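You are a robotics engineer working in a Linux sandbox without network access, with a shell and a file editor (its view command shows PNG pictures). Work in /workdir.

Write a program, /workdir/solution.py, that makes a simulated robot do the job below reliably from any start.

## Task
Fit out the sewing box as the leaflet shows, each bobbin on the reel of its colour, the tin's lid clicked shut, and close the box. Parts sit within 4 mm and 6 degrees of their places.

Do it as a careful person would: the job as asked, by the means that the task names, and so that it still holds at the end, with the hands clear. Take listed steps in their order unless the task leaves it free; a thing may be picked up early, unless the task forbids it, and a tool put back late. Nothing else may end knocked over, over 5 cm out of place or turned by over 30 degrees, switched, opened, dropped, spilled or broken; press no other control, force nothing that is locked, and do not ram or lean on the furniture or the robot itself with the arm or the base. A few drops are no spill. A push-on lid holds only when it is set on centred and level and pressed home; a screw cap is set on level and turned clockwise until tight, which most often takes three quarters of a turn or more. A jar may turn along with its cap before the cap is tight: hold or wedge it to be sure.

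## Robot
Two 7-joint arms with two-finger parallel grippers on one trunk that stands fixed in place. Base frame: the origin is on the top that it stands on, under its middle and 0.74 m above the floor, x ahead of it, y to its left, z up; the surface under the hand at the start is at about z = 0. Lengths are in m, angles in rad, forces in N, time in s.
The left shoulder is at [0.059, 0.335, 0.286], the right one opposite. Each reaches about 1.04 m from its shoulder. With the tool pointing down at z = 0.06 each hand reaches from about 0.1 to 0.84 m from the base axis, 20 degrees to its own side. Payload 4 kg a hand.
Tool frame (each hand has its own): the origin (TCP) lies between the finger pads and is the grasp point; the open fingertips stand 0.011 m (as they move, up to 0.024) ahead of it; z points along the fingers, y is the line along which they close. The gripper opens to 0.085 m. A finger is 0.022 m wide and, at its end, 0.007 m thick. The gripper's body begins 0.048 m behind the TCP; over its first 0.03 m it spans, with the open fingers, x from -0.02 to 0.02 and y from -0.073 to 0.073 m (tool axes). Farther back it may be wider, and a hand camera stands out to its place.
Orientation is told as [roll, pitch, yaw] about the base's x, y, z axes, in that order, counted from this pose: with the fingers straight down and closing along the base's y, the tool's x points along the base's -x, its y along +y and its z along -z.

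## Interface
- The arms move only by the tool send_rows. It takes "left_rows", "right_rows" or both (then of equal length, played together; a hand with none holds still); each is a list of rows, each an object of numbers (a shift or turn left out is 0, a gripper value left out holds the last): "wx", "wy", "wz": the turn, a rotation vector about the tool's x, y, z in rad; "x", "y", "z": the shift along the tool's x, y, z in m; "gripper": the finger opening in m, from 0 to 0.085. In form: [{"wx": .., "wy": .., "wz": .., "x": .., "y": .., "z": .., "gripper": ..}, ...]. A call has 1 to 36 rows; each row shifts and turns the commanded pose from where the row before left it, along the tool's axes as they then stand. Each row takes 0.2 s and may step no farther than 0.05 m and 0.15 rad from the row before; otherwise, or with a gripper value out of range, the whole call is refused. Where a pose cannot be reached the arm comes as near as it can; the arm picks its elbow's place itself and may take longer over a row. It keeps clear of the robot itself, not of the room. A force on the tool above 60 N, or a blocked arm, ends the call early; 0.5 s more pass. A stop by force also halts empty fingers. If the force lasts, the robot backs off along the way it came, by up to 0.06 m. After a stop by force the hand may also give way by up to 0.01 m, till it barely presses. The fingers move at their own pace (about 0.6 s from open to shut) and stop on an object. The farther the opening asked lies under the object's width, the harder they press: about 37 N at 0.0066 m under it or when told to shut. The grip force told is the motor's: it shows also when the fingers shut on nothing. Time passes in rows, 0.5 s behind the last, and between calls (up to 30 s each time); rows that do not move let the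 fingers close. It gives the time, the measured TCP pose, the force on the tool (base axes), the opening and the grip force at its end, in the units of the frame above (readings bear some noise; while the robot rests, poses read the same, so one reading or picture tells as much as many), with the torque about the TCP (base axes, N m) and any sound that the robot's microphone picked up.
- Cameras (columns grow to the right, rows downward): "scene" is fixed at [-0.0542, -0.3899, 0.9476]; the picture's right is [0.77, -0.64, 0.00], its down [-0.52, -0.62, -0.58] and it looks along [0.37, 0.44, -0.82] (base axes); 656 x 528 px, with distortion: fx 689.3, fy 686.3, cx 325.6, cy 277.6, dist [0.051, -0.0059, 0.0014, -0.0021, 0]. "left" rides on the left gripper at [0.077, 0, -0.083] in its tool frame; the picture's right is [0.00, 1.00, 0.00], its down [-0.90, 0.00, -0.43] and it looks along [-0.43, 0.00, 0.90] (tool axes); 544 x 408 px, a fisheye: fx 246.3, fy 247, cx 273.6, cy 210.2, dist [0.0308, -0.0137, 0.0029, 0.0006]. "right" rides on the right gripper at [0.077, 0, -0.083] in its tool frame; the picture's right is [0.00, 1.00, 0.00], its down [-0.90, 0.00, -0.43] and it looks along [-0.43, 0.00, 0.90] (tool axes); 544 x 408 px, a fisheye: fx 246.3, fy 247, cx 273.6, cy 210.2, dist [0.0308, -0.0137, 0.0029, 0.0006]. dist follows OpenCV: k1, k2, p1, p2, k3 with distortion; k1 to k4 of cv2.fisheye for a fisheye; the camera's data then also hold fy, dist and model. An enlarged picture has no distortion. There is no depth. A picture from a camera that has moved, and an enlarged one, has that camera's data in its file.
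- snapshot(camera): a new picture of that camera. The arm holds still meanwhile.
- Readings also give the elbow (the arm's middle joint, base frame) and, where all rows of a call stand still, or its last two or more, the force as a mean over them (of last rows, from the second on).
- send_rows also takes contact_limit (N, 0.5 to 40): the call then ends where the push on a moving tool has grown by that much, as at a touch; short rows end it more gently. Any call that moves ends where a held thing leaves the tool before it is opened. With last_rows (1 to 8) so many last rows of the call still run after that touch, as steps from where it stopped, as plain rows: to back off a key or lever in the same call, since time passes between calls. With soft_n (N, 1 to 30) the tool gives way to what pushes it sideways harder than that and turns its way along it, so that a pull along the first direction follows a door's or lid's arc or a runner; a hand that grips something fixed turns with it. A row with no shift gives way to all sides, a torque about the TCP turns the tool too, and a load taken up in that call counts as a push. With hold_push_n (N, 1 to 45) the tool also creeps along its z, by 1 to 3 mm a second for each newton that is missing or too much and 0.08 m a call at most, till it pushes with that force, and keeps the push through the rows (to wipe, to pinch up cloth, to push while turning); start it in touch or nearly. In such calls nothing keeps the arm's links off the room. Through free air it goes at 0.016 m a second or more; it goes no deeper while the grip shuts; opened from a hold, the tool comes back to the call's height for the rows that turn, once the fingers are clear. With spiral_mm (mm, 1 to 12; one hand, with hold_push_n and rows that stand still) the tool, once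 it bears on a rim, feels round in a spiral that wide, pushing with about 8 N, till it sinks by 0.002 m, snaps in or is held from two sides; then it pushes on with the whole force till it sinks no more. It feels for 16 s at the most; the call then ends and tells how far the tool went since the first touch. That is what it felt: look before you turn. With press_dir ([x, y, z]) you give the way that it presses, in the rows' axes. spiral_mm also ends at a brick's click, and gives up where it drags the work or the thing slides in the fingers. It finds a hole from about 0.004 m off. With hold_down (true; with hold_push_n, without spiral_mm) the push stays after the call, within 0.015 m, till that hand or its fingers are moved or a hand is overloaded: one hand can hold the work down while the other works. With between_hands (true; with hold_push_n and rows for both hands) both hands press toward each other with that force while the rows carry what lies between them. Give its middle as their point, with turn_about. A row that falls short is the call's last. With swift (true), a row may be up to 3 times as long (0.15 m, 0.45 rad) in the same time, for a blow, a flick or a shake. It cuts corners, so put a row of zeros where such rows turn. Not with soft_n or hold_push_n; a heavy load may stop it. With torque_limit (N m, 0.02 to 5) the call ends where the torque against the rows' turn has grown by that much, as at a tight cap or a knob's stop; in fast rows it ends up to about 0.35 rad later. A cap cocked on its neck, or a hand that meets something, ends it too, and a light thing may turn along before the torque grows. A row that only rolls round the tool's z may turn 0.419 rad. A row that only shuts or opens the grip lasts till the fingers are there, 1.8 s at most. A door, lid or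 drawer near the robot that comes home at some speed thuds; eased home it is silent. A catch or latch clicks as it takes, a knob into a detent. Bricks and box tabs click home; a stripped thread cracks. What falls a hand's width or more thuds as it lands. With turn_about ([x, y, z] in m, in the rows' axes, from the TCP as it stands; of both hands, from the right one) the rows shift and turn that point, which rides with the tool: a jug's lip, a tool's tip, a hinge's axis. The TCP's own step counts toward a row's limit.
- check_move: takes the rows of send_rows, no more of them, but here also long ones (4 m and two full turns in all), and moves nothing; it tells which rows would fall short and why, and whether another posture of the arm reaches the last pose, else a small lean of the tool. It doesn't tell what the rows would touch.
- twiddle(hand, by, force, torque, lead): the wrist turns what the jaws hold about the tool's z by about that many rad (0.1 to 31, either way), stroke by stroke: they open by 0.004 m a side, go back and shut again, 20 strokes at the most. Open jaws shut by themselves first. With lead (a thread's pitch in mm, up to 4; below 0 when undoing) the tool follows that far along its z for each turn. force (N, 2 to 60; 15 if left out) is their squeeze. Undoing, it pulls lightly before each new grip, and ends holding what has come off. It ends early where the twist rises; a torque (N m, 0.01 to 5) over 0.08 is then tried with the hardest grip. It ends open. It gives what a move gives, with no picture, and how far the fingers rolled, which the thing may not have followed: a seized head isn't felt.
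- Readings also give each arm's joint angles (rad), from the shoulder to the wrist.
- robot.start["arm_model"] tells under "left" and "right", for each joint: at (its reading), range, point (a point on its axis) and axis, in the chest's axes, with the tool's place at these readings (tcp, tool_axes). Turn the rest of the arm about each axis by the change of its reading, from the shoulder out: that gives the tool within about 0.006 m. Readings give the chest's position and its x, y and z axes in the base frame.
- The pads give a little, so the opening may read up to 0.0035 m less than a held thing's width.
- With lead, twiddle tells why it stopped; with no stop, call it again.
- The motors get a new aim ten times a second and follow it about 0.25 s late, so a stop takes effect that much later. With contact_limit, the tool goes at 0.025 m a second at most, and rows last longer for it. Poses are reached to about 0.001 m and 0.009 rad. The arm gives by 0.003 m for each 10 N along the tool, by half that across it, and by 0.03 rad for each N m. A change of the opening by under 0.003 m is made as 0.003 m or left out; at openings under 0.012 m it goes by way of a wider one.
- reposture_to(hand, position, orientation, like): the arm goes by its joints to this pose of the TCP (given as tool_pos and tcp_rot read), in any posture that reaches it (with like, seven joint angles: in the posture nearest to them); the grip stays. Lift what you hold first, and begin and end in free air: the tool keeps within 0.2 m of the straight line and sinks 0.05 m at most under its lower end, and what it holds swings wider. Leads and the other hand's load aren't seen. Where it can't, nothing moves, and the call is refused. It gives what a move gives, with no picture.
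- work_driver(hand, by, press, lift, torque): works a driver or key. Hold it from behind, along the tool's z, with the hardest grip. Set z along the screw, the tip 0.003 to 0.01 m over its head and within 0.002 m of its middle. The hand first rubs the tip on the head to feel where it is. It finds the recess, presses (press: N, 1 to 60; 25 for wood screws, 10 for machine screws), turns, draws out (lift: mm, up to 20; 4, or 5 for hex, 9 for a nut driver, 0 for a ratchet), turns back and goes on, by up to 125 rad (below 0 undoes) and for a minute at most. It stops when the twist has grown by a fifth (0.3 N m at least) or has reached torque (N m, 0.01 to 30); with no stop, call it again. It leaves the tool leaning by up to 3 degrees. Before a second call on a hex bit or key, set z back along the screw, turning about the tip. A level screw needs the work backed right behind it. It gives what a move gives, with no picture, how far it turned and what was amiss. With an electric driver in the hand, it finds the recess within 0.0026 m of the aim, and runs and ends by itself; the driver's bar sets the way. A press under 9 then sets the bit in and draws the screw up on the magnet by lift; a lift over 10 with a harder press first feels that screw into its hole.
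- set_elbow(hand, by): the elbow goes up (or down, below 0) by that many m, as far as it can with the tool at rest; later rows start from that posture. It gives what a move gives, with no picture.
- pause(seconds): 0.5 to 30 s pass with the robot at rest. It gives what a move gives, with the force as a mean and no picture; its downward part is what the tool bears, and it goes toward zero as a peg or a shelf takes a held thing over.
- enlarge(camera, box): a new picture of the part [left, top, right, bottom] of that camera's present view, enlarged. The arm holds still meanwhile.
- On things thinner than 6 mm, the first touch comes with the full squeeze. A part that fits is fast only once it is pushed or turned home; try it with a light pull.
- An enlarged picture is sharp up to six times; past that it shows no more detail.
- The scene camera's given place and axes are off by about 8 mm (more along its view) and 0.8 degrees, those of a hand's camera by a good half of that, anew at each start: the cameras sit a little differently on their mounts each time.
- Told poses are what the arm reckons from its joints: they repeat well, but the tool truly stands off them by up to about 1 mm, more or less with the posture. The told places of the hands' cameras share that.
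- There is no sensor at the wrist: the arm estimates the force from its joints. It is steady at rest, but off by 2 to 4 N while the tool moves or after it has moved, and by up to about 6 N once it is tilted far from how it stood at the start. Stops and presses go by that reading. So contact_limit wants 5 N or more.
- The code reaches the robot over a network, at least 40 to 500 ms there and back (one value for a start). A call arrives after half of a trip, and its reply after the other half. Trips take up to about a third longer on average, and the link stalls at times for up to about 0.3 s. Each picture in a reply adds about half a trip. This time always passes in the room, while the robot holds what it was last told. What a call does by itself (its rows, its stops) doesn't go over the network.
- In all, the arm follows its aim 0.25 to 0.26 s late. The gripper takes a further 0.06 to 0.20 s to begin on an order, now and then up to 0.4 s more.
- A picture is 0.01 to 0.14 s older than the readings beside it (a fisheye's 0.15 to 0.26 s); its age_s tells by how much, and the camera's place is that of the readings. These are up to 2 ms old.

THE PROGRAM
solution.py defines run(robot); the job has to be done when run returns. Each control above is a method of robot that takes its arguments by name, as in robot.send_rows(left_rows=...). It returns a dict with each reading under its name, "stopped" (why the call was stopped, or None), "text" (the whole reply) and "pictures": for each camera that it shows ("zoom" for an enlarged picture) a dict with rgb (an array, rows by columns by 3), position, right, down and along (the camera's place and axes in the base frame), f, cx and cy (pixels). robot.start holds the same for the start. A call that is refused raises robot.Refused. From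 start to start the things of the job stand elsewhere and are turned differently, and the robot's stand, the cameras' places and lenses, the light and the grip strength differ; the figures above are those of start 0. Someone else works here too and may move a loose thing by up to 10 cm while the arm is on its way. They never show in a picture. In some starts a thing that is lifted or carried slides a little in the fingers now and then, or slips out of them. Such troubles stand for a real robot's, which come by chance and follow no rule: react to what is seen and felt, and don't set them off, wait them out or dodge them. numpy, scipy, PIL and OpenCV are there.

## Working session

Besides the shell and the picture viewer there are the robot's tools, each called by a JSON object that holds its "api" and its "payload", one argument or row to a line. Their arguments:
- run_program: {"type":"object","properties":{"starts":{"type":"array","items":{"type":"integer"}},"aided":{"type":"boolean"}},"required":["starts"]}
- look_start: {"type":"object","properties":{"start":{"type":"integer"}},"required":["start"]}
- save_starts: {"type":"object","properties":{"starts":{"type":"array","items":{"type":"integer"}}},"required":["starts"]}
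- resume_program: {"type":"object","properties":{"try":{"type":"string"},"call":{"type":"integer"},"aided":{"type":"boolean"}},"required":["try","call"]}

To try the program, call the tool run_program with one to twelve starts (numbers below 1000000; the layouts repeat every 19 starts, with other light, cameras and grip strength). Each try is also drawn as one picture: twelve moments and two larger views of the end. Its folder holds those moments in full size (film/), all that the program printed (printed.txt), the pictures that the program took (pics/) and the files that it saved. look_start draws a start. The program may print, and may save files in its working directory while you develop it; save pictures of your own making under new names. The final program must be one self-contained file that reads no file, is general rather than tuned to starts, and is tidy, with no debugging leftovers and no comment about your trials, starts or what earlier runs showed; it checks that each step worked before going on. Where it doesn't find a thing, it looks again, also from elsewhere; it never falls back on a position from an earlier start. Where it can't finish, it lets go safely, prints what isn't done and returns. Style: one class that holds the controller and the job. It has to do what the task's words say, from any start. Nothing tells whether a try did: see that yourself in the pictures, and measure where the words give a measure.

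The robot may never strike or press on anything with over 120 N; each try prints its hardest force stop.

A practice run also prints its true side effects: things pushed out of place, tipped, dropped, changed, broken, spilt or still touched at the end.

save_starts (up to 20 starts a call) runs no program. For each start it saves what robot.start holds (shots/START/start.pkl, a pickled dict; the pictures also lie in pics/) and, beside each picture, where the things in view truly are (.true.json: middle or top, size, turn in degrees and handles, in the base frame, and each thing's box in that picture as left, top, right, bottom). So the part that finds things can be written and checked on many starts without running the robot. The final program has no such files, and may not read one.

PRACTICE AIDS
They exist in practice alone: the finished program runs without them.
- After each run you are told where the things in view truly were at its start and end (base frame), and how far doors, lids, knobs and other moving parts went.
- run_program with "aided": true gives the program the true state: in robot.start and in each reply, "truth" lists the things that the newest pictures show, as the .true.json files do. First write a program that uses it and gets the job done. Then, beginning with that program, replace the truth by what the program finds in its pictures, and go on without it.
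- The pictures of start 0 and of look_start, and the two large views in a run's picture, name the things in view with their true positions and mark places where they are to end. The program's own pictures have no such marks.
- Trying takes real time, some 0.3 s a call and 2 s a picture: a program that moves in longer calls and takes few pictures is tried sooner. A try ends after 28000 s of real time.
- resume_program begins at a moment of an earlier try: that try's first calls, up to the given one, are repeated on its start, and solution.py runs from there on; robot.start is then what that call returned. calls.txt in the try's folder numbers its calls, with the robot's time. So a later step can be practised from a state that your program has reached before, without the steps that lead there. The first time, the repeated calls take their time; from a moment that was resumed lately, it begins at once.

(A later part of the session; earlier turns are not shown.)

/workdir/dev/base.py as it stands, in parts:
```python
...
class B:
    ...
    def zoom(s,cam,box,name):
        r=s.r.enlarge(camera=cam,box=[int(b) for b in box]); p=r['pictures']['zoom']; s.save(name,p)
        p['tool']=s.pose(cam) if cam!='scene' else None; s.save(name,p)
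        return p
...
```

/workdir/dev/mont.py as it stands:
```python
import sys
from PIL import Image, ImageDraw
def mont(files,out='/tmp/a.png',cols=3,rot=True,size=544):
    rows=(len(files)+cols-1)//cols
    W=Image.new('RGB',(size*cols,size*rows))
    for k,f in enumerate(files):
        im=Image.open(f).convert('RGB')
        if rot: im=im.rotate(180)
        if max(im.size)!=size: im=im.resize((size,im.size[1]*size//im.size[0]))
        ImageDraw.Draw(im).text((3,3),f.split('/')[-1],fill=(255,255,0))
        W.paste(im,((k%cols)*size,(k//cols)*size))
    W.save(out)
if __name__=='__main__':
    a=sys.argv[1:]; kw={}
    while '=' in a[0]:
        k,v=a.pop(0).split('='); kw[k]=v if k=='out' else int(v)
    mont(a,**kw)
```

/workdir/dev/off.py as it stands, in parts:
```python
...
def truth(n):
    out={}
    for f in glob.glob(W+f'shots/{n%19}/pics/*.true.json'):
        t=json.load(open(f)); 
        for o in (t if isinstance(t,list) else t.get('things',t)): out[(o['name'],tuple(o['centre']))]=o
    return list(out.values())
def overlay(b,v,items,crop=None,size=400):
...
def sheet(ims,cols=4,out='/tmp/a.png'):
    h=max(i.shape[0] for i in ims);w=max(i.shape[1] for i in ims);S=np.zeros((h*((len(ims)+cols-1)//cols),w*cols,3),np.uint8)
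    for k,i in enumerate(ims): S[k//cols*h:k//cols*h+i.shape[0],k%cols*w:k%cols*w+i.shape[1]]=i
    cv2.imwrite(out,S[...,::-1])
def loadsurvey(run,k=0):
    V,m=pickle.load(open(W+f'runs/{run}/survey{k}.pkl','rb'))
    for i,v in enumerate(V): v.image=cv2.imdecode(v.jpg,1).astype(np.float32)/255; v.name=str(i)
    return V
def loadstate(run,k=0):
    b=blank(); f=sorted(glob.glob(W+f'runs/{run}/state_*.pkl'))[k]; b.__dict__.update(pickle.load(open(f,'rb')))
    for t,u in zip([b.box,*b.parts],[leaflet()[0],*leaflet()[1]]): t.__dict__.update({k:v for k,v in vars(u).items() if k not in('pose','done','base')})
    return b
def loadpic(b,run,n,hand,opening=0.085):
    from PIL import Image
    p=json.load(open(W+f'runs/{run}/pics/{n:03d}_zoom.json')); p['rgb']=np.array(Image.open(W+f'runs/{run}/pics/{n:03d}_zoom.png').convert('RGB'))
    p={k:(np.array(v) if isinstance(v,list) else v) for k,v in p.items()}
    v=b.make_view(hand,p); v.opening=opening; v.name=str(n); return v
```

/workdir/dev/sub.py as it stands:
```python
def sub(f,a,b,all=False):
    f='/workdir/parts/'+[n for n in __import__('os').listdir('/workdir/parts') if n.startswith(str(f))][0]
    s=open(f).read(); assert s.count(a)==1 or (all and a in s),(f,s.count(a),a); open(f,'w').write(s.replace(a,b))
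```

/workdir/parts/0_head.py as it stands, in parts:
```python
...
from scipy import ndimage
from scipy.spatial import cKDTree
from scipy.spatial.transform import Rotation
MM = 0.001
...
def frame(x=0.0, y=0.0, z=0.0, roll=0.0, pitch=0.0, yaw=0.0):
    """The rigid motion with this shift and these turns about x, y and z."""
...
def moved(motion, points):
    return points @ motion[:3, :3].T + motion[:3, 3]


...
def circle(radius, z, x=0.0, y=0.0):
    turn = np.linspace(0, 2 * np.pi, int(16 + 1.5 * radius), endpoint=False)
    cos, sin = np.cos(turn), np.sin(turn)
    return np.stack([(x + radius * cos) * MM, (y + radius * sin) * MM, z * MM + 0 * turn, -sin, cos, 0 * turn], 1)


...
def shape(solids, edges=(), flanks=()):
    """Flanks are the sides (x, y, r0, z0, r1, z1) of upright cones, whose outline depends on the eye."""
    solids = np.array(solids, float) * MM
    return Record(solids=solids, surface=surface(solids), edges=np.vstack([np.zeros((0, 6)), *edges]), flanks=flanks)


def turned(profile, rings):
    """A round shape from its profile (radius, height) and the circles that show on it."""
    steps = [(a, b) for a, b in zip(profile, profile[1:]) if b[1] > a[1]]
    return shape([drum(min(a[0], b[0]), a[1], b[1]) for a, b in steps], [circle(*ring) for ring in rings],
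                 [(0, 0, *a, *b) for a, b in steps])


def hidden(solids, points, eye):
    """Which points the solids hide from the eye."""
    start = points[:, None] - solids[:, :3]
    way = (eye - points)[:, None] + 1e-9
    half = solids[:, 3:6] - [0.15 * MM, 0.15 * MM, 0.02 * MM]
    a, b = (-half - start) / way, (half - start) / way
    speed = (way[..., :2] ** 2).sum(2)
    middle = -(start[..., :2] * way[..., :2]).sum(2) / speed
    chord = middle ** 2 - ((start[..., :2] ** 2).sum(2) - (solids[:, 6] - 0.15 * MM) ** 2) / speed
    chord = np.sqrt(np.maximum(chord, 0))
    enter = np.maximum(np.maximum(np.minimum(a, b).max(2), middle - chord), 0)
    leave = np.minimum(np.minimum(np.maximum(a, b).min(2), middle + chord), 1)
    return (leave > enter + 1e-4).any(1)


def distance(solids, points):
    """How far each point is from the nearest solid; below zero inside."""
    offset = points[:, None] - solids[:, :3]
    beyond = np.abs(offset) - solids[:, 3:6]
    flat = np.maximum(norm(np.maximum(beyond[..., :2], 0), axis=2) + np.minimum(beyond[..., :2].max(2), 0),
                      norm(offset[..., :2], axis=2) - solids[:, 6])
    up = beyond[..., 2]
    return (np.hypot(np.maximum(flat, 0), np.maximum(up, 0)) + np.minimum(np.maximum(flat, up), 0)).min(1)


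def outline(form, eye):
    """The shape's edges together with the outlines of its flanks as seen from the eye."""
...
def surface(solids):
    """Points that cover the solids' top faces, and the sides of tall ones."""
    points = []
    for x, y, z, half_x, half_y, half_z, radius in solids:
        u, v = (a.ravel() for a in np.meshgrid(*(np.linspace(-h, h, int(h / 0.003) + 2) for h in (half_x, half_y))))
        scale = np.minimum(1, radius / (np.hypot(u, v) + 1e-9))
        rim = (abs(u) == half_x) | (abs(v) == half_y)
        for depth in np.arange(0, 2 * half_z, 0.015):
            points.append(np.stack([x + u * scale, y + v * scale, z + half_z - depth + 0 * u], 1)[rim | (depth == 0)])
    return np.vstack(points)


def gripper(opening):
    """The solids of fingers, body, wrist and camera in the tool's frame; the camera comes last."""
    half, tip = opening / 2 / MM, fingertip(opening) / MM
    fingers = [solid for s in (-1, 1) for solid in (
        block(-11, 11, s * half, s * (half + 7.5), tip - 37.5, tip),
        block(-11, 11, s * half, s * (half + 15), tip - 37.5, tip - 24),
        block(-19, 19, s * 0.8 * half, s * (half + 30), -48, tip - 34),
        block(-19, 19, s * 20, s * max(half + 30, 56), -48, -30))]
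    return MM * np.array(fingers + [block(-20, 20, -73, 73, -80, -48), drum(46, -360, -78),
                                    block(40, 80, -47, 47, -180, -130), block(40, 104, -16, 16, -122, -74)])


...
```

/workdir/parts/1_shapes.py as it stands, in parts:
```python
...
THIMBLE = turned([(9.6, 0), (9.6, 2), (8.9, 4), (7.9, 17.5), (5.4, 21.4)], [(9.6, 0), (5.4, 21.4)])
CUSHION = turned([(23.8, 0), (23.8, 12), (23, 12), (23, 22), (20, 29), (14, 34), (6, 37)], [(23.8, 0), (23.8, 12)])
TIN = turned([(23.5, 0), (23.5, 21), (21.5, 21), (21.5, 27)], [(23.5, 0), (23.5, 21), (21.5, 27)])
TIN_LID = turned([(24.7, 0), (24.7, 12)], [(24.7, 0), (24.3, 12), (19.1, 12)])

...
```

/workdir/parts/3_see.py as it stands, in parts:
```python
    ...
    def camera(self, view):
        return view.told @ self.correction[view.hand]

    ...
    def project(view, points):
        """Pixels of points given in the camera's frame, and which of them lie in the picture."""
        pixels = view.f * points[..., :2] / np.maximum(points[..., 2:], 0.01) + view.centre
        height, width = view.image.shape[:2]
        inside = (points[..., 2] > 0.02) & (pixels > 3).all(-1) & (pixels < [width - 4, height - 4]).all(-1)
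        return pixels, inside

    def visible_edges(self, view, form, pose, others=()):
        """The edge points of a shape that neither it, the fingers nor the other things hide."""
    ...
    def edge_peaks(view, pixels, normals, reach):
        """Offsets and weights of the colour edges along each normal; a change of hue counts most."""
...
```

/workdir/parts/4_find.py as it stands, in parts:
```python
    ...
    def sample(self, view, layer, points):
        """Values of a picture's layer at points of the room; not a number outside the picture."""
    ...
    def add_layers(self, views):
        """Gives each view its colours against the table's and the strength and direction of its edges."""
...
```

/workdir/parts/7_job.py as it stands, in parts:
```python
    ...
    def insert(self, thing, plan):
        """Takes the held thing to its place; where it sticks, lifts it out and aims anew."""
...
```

View /tmp/a.png

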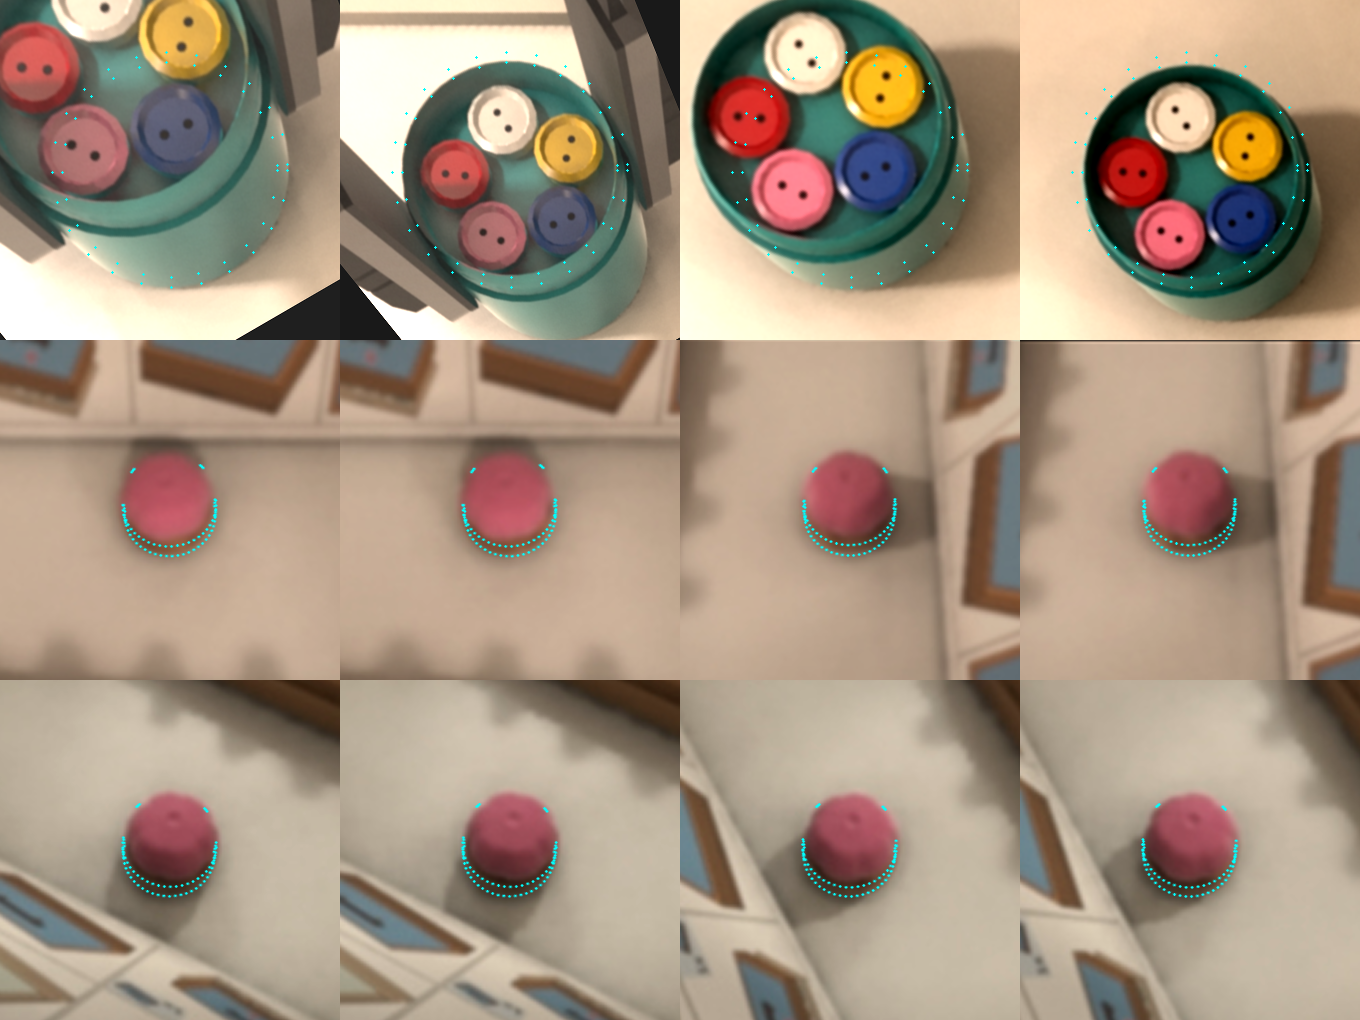

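```bash
cd /workdir && python3 - <<'E'
exec(open('/workdir/dev/off.py').read())
seen={}
for n in range(19):
    for o in truth(n): seen.setdefault(o['name'],set()).add(str(o.get('size')))
print(seen)
print([o for o in truth(2) if 'cushion' in o['name']][0])
E
python3 dev/mont.py cols=3 size=500 runs/014_start2/pics/398_zoom.png runs/014_start2/pics/401_zoom.png runs/013_start4/pics/140_zoom.png
```

```text
{'sewing box': {'[0.262, 0.182, 0.036]'}, 'long divider': {'[0.239, 0.005, 0.04]'}, 'short divider': {'[0.098, 0.005, 0.04]'}, 'peg rail': {'[0.237, 0.056, 0.068]'}, 'cotton reel': {'[0.026, 0.026, 0.044]'}, 'full bobbin': {'[0.02, 0.02, 0.012]'}, 'felt pincushion': {'[0.048, 0.048, 0.037]'}}
{'name': 'felt pincushion', 'centre': [0.488, 0.133, 0.018], 'size': [0.048, 0.048, 0.037], 'yaw': -80.0, 'tilt': 0, 'foot_top_z': [0.0, 0.037], 'box': [275, 166, 309, 203]}
```

View /tmp/a.png

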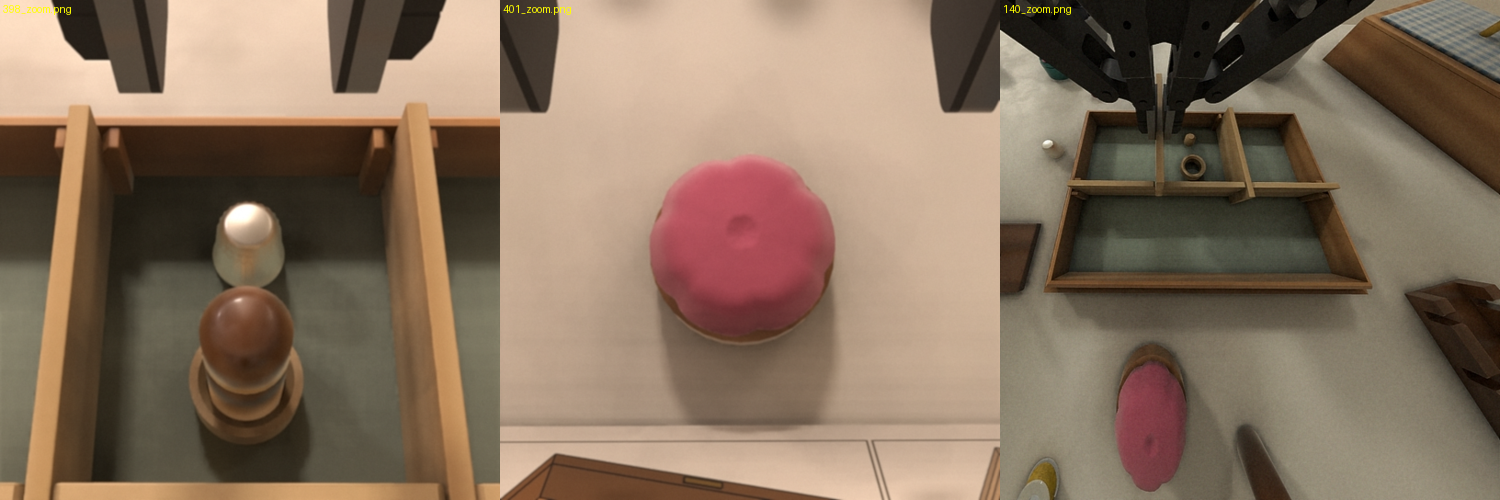

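```bash
cd /workdir && cat > dev/t23.py <<'E'
exec(open('/workdir/dev/off.py').read())
b=loadstate('013_start4',2)
f=turned([(20.5,0),(23.9,8),(23.9,13),(22.5,13),(22,24),(19,31),(13,35.5),(5,37)],[(20.5,0),(23.9,13),(21.5,26)])
ims=[]
for n in (140,137):
    v=loadpic(b,'013_start4',n,'left',0.005)
    P=frame(0.438,0.141,0)
    if len(b.visible_edges(v,f,P))>10: ims.append(overlay(b,v,[(f,P,[])],crop=25,size=500))
b=loadstate('014_start2',16); v=loadpic(b,'014_start2',401,'right',0.06); ims.append(overlay(b,v,[(f,frame(0.488,0.133,0),[])],crop=40,size=500))
for r,k in(('014_start4',1),('014_start4',2),('014_start4',3)):
    b=loadstate(r,k)
for fn in sorted(glob.glob(W+'runs/014_start4/pics/*zoom.png'))[-40:]:
    v=loadpic(b,'014_start4',int(os.path.basename(fn)[:3]),'left',0.005); P=frame(0.438,0.141,0)
    e=b.visible_edges(v,f,P)
    if len(e)>50: ims.append(overlay(b,v,[(f,P,[])],crop=25,size=500))
print(len(ims)); sheet(ims[:6],3)
E
python3 dev/t23.py
```

```text
22
```

View /tmp/a.png

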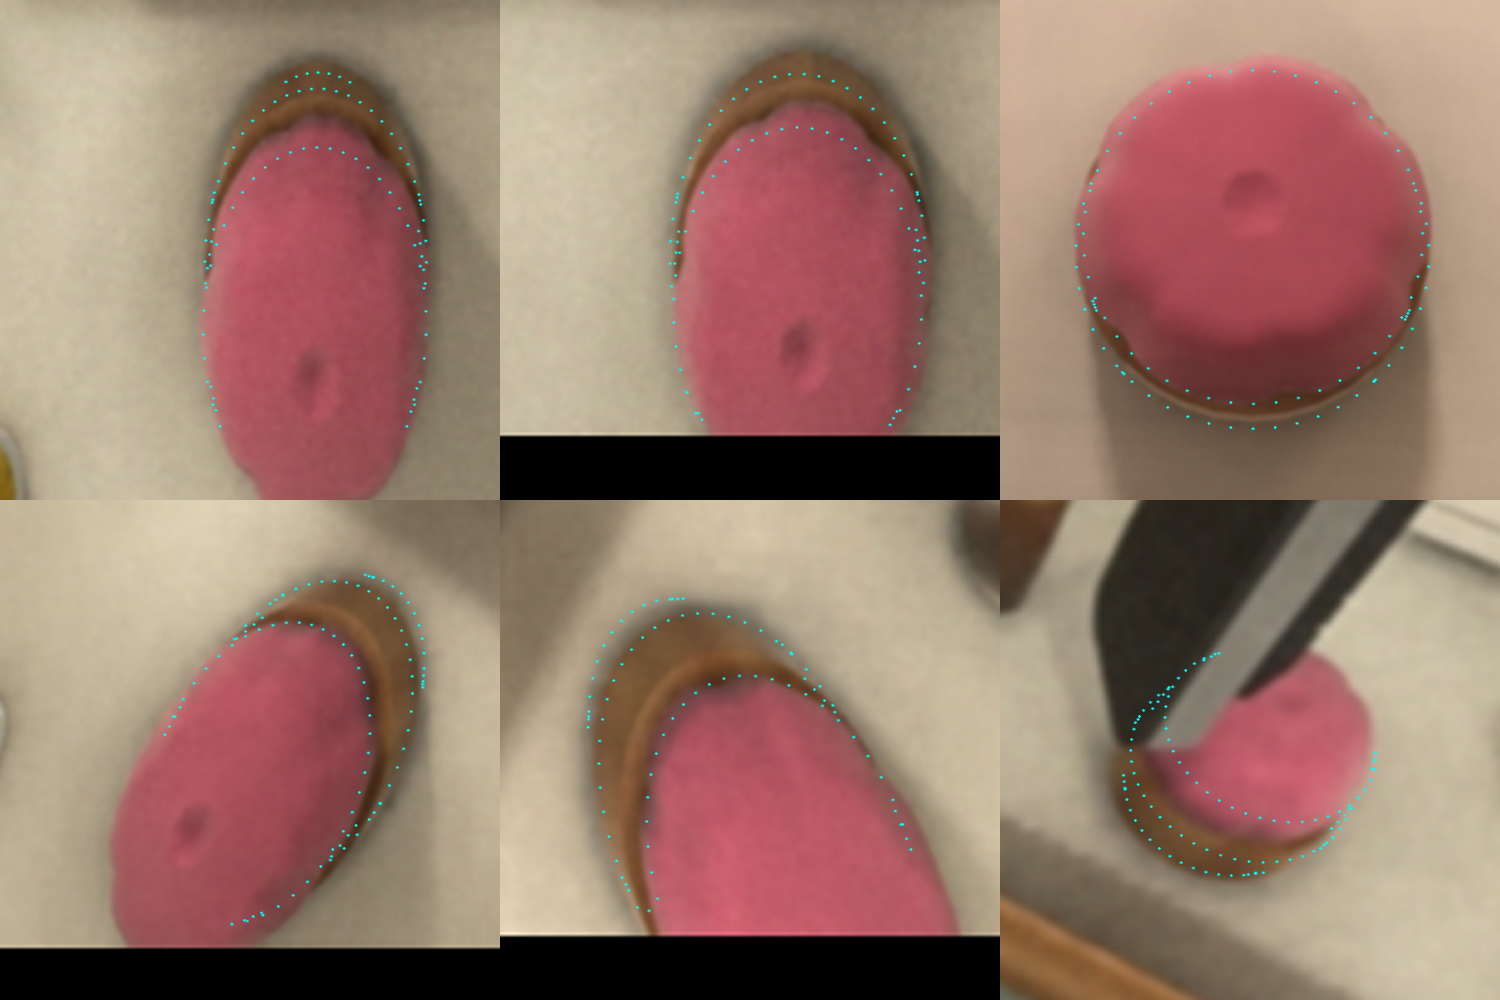

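```bash
cd /workdir && cat > dev/t23.py <<'E'
exec(open('/workdir/dev/off.py').read())
b=loadstate('014_start4',3); P=frame(0.438,0.141,0); V=[]
for fn in sorted(glob.glob(W+'runs/014_start4/pics/*zoom.png'))[-50:]:
    v=loadpic(b,'014_start4',int(os.path.basename(fn)[:3]),'left',0.005)
    if len(b.visible_edges(v,CUSHION,P))>40: V.append((v,P))
b2=loadstate('014_start2',16); hv=loadpic(b2,'014_start2',401,'right',0.06)
print(len(V))
def sup(r,z,b,views,far=False):
    out=[]
    for v,pose in views:
        e=circle(r,z); eye=moved(inv(pose),b.camera(v)[:3,3]); d=e[:,:2]@eye[:2]/norm(eye[:2])/(r*MM)
        e=e[(d<0.2) if far else d>0.3]; c=inv(b.camera(v))@pose
        px,ins=b.project(v,moved(c,e[:,:3])); al=b.project(v,moved(c,e[:,:3]+1e-5*e[:,3:]))[0]-px
        n=al[:,::-1]*[1,-1]/norm(al,axis=1,keepdims=True); o,w=b.edge_peaks(v,px,n,4)
        out.append((w*np.exp(-.5*(o/1.3)**2)).max(1).mean())
    return np.mean(out)
rs,zs=np.arange(19,25.1,.5),np.arange(0,24,1.)
S=np.array([[sup(r,z,b,V[::2]) for z in zs] for r in rs])
np.set_printoptions(linewidth=200); print('    ',zs.astype(int))
for r,s in zip(rs,S): print(r,(s*100).astype(int))
rs,zs=np.arange(19,25.1,.5),np.arange(0,34,2.)
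for far in (False,True):
  S=np.array([[sup(r,z,b2,[(hv,frame(0.488,0.133,0))],far) for z in zs] for r in rs]); print([(z,rs[S[:,j].argmax()],round(S[:,j].max(),2)) for j,z in enumerate(zs) if z>10])
E
python3 dev/t23.py | sed 's/np.float64//g; s/[()]//g'
```

```text
32
     [ 0  1  2  3  4  5  6  7  8  9 10 11 12 13 14 15 16 17 18 19 20 21 22 23]
19.0 [52 55 58 59 60 62 63 62 58 57 57 62 63 61 57 55 51 46 41 36 33 32 30 31]
19.5 [48 51 53 56 59 61 64 65 64 61 58 60 64 65 63 61 57 52 47 41 37 34 32 31]
20.0 [46 47 49 52 56 59 61 63 66 65 61 60 61 65 66 65 62 60 54 47 41 37 35 33]
20.5 [47 46 45 46 50 54 57 60 63 66 64 62 61 63 65 67 67 65 62 57 50 43 39 36]
21.0 [54 49 46 45 45 47 51 56 59 63 67 65 61 60 62 64 66 67 69 66 60 51 45 40]
21.5 [62 56 51 47 45 44 46 50 54 58 62 65 63 62 61 61 64 67 70 71 70 63 56 48]
22.0 [66 62 57 53 49 47 44 45 50 53 57 62 64 63 62 61 61 62 64 68 72 71 65 57]
22.5 [64 65 63 58 54 51 48 46 45 48 52 57 60 62 62 63 63 62 62 63 67 72 72 66]
23.0 [56 60 62 60 59 57 53 49 48 47 48 51 56 59 60 61 63 63 62 61 62 67 71 70]
23.5 [53 56 59 60 60 59 56 53 49 48 47 49 52 55 57 59 61 64 64 62 60 62 68 70]
24.0 [51 53 56 59 60 59 58 56 53 51 48 47 49 52 54 56 57 60 63 64 63 60 61 66]
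24.5 [47 50 54 57 59 59 58 57 55 52 49 47 45 47 51 53 55 57 60 62 63 62 59 60]
25.0 [45 47 50 52 55 56 57 57 56 55 52 50 47 46 47 48 51 52 54 59 62 63 61 59]
[12.0, 23.0, 0.72, 14.0, 23.0, 0.78, 16.0, 23.0, 0.78, 18.0, 22.5, 0.78, 20.0, 22.5, 0.77, 22.0, 22.5, 0.73, 24.0, 22.5, 0.68, 26.0, 23.0, 0.7, 28.0, 23.0, 0.71, 30.0, 23.0, 0.69, 32.0, 23.0, 0.62]
[12.0, 24.0, 0.32, 14.0, 24.5, 0.32, 16.0, 24.5, 0.37, 18.0, 24.0, 0.41, 20.0, 23.5, 0.45, 22.0, 23.0, 0.52, 24.0, 23.0, 0.51, 26.0, 22.5, 0.55, 28.0, 22.5, 0.52, 30.0, 22.0, 0.56, 32.0, 21.5, 0.54]
```

```bash
cd /workdir && cp -r parts parts_v1 && python3 - <<'E'
import sys; sys.path.insert(0,'dev')
from sub import sub
s=open('parts/0_head.py').read()
a=s.index('def hidden('); b=s.index('def distance(')
s=s[:a]+'''def meeting(solids, starts, ways):
    """After what share of its way each ray first meets a solid; infinite where it meets none."""
    start, way = starts[..., None, :] - solids[:, :3], ways[..., None, :] + 1e-9
    half = solids[:, 3:6] - [0.15 * MM, 0.15 * MM, 0.02 * MM]
    a, b = (-half - start) / way, (half - start) / way
    speed = (way[..., :2] ** 2).sum(-1)
    middle = -(start[..., :2] * way[..., :2]).sum(-1) / speed
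    chord = middle ** 2 - ((start[..., :2] ** 2).sum(-1) - (solids[:, 6] - 0.15 * MM) ** 2) / speed
    chord = np.sqrt(np.maximum(chord, 0))
    enter = np.maximum(np.maximum(np.minimum(a, b).max(-1), middle - chord), 0)
    leave = np.minimum(np.maximum(a, b).min(-1), middle + chord)
    return np.where(leave > enter + 1e-4, enter, np.inf).min(-1)


def hidden(solids, points, eye):
    """Which points the solids hide from the eye."""
    return meeting(solids, points, eye - points) < 1


'''+s[b:]
s=s.replace('''    """Points that cover the solids' top faces, and the sides of tall ones."""''','''    """Points that cover the solids' tops and sides."""''')
s=s.replace("for depth in np.arange(0, 2 * half_z, 0.015):","for depth in np.linspace(0, 2 * half_z, int(half_z / 0.007) + 2):")
s=s.replace('''    return Record(solids=solids, surface=surface(solids), edges=np.vstack([np.zeros((0, 6)), *edges]), flanks=flanks)
''','''    points = surface(solids)
    middle = (points.min(0) + points.max(0)) / 2
    return Record(solids=solids, surface=points, hull=points[ConvexHull(points).vertices], middle=middle,
                  radius=norm(points - middle, axis=1).max(), edges=np.vstack([np.zeros((0, 6)), *edges]),
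                  flanks=flanks, aspects=None)
''')
s=s.replace("from scipy.spatial import cKDTree","from scipy.spatial import ConvexHull, cKDTree")
s=s.replace('''def gripper(opening):''','''def spiral(count):
    """Evenly spread shares from 0 to 1, each with a bearing as a complex number."""
    return (np.arange(count) + 0.5) / count, np.exp(2.39996j * np.arange(count))


def aspects(form):
    """How a shape looks from many directions: points on its edges and on its faces, and how large it shows."""
    if form.aspects is None:
        share, bearing = spiral(200)
        flat = bearing * np.sqrt(1 - (2 * share - 1) ** 2)
        sights, edges, faces, areas = np.stack([flat.real, flat.imag, 2 * share - 1], 1), [], [], []
        share, bearing = spiral(1500)
        flat = form.radius * np.sqrt(share) * bearing
        for sight in sights:
            eye = form.middle + max(0.25, 3 * form.radius) * sight
            seen = outline(form, eye)
            seen = seen[~hidden(form.solids, seen[:, :3], eye)]
            edges.append(seen[np.linspace(0, len(seen) - 1, 48).astype(int)])
            ways = form.middle - eye + np.stack([flat.real, flat.imag], 1) @ np.linalg.svd(sight[None])[2][1:]
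            reach = meeting(form.solids, eye, ways)
            hits = eye + ways[reach < np.inf] * reach[reach < np.inf, None]
            faces.append(hits[np.linspace(0, len(hits) - 1, 32).astype(int)])
            areas.append(len(hits))
        edges = np.float32(edges)
        form.aspects = Record(sights=np.float32(sights), points=np.hstack([edges[..., :3], np.float32(faces)]),
                              along=edges[..., 3:], areas=areas / np.mean(areas))
    return form.aspects


def lean(pose):
    """The angle between a thing's axis and the vertical."""
    return np.arccos(np.clip(pose[2, 2], -1, 1))


def gripper(opening):''')
open('parts/0_head.py','w').write(s)
sub(1,'''CUSHION = turned([(23.8, 0), (23.8, 12), (23, 12), (23, 22), (20, 29), (14, 34), (6, 37)], [(23.8, 0), (23.8, 12)])''',
'''CUSHION = turned([(22.2, 0), (23, 17), (22.5, 20), (22.3, 27), (19, 32), (13, 35.5), (5, 37)],
                 [(22.2, 0), (22.6, 20), (22.3, 27)])''')
sub(1,'''TIN_LID = turned([(24.7, 0), (24.7, 12)], [(24.7, 0), (24.3, 12), (19.1, 12)])''','''TIN_LID = turned([(25.1, 0), (25.1, 10.5), (23.2, 13.2)], [(25.1, 0), (23.2, 13.2), (19.1, 13.2)])''')
E
cat > dev/t24.py <<'E'
exec(open('/workdir/dev/off.py').read())
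np.set_printoptions(suppress=True,precision=2,linewidth=200)
# measure colours of faces by height, on surveys with known poses
from collections import defaultdict
acc=defaultdict(list)
for run in ('013_start1','013_start3','014_start2','014_start4','014_start5'):
    b=loadstate(run,0); V=loadsurvey(run,0); b.add_layers(V)
    for t in (b.box,*b.parts):
        A=aspects(t.shape)
        for v in V:
            eye=moved(inv(t.pose),b.camera(v)[:3,3])-t.shape.middle; k=(A.sights@eye).argmax()
            P=A.points[k,48:]; tint=b.sample(v,v.tint,moved(t.pose,P))
            n=t.name if not any(w in t.name for w in('divider',)) else 'divider'
            if 'reel' in n or 'bobbin' in n:
                if not n.startswith(('red','green')): continue
            cuts={'box':(9,),'peg rail':(7,),'box lid':(62,68),'needle case':(37,50),'thimble':(19,),'pincushion':(20,),'button tin':(26,),'tin lid':(12.5,),'divider':(39,)}.get(n,(3,40.7,43.5) if 'reel' in n else (1.2,10.4,11.2))
            for p,c in zip(P,tint):
                if np.isfinite(c[0]): acc[n,int(np.searchsorted(cuts,p[2]*1000))].append(c)
for k in sorted(acc): a=np.array(acc[k]); print(k,len(a),np.median(a,0),np.percentile(a,20,0),np.percentile(a,80,0))
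E
time python3 dev/t24.py
```

```text
Traceback (most recent call last):
  File "/workdir/dev/t24.py", line 9, in <module>
    A=aspects(t.shape)
  File "core", line 230, in aspects
IndexError: index 0 is out of bounds for axis 0 with size 0

real	0m1.526s
user	0m1.414s
sys	0m0.189s
```

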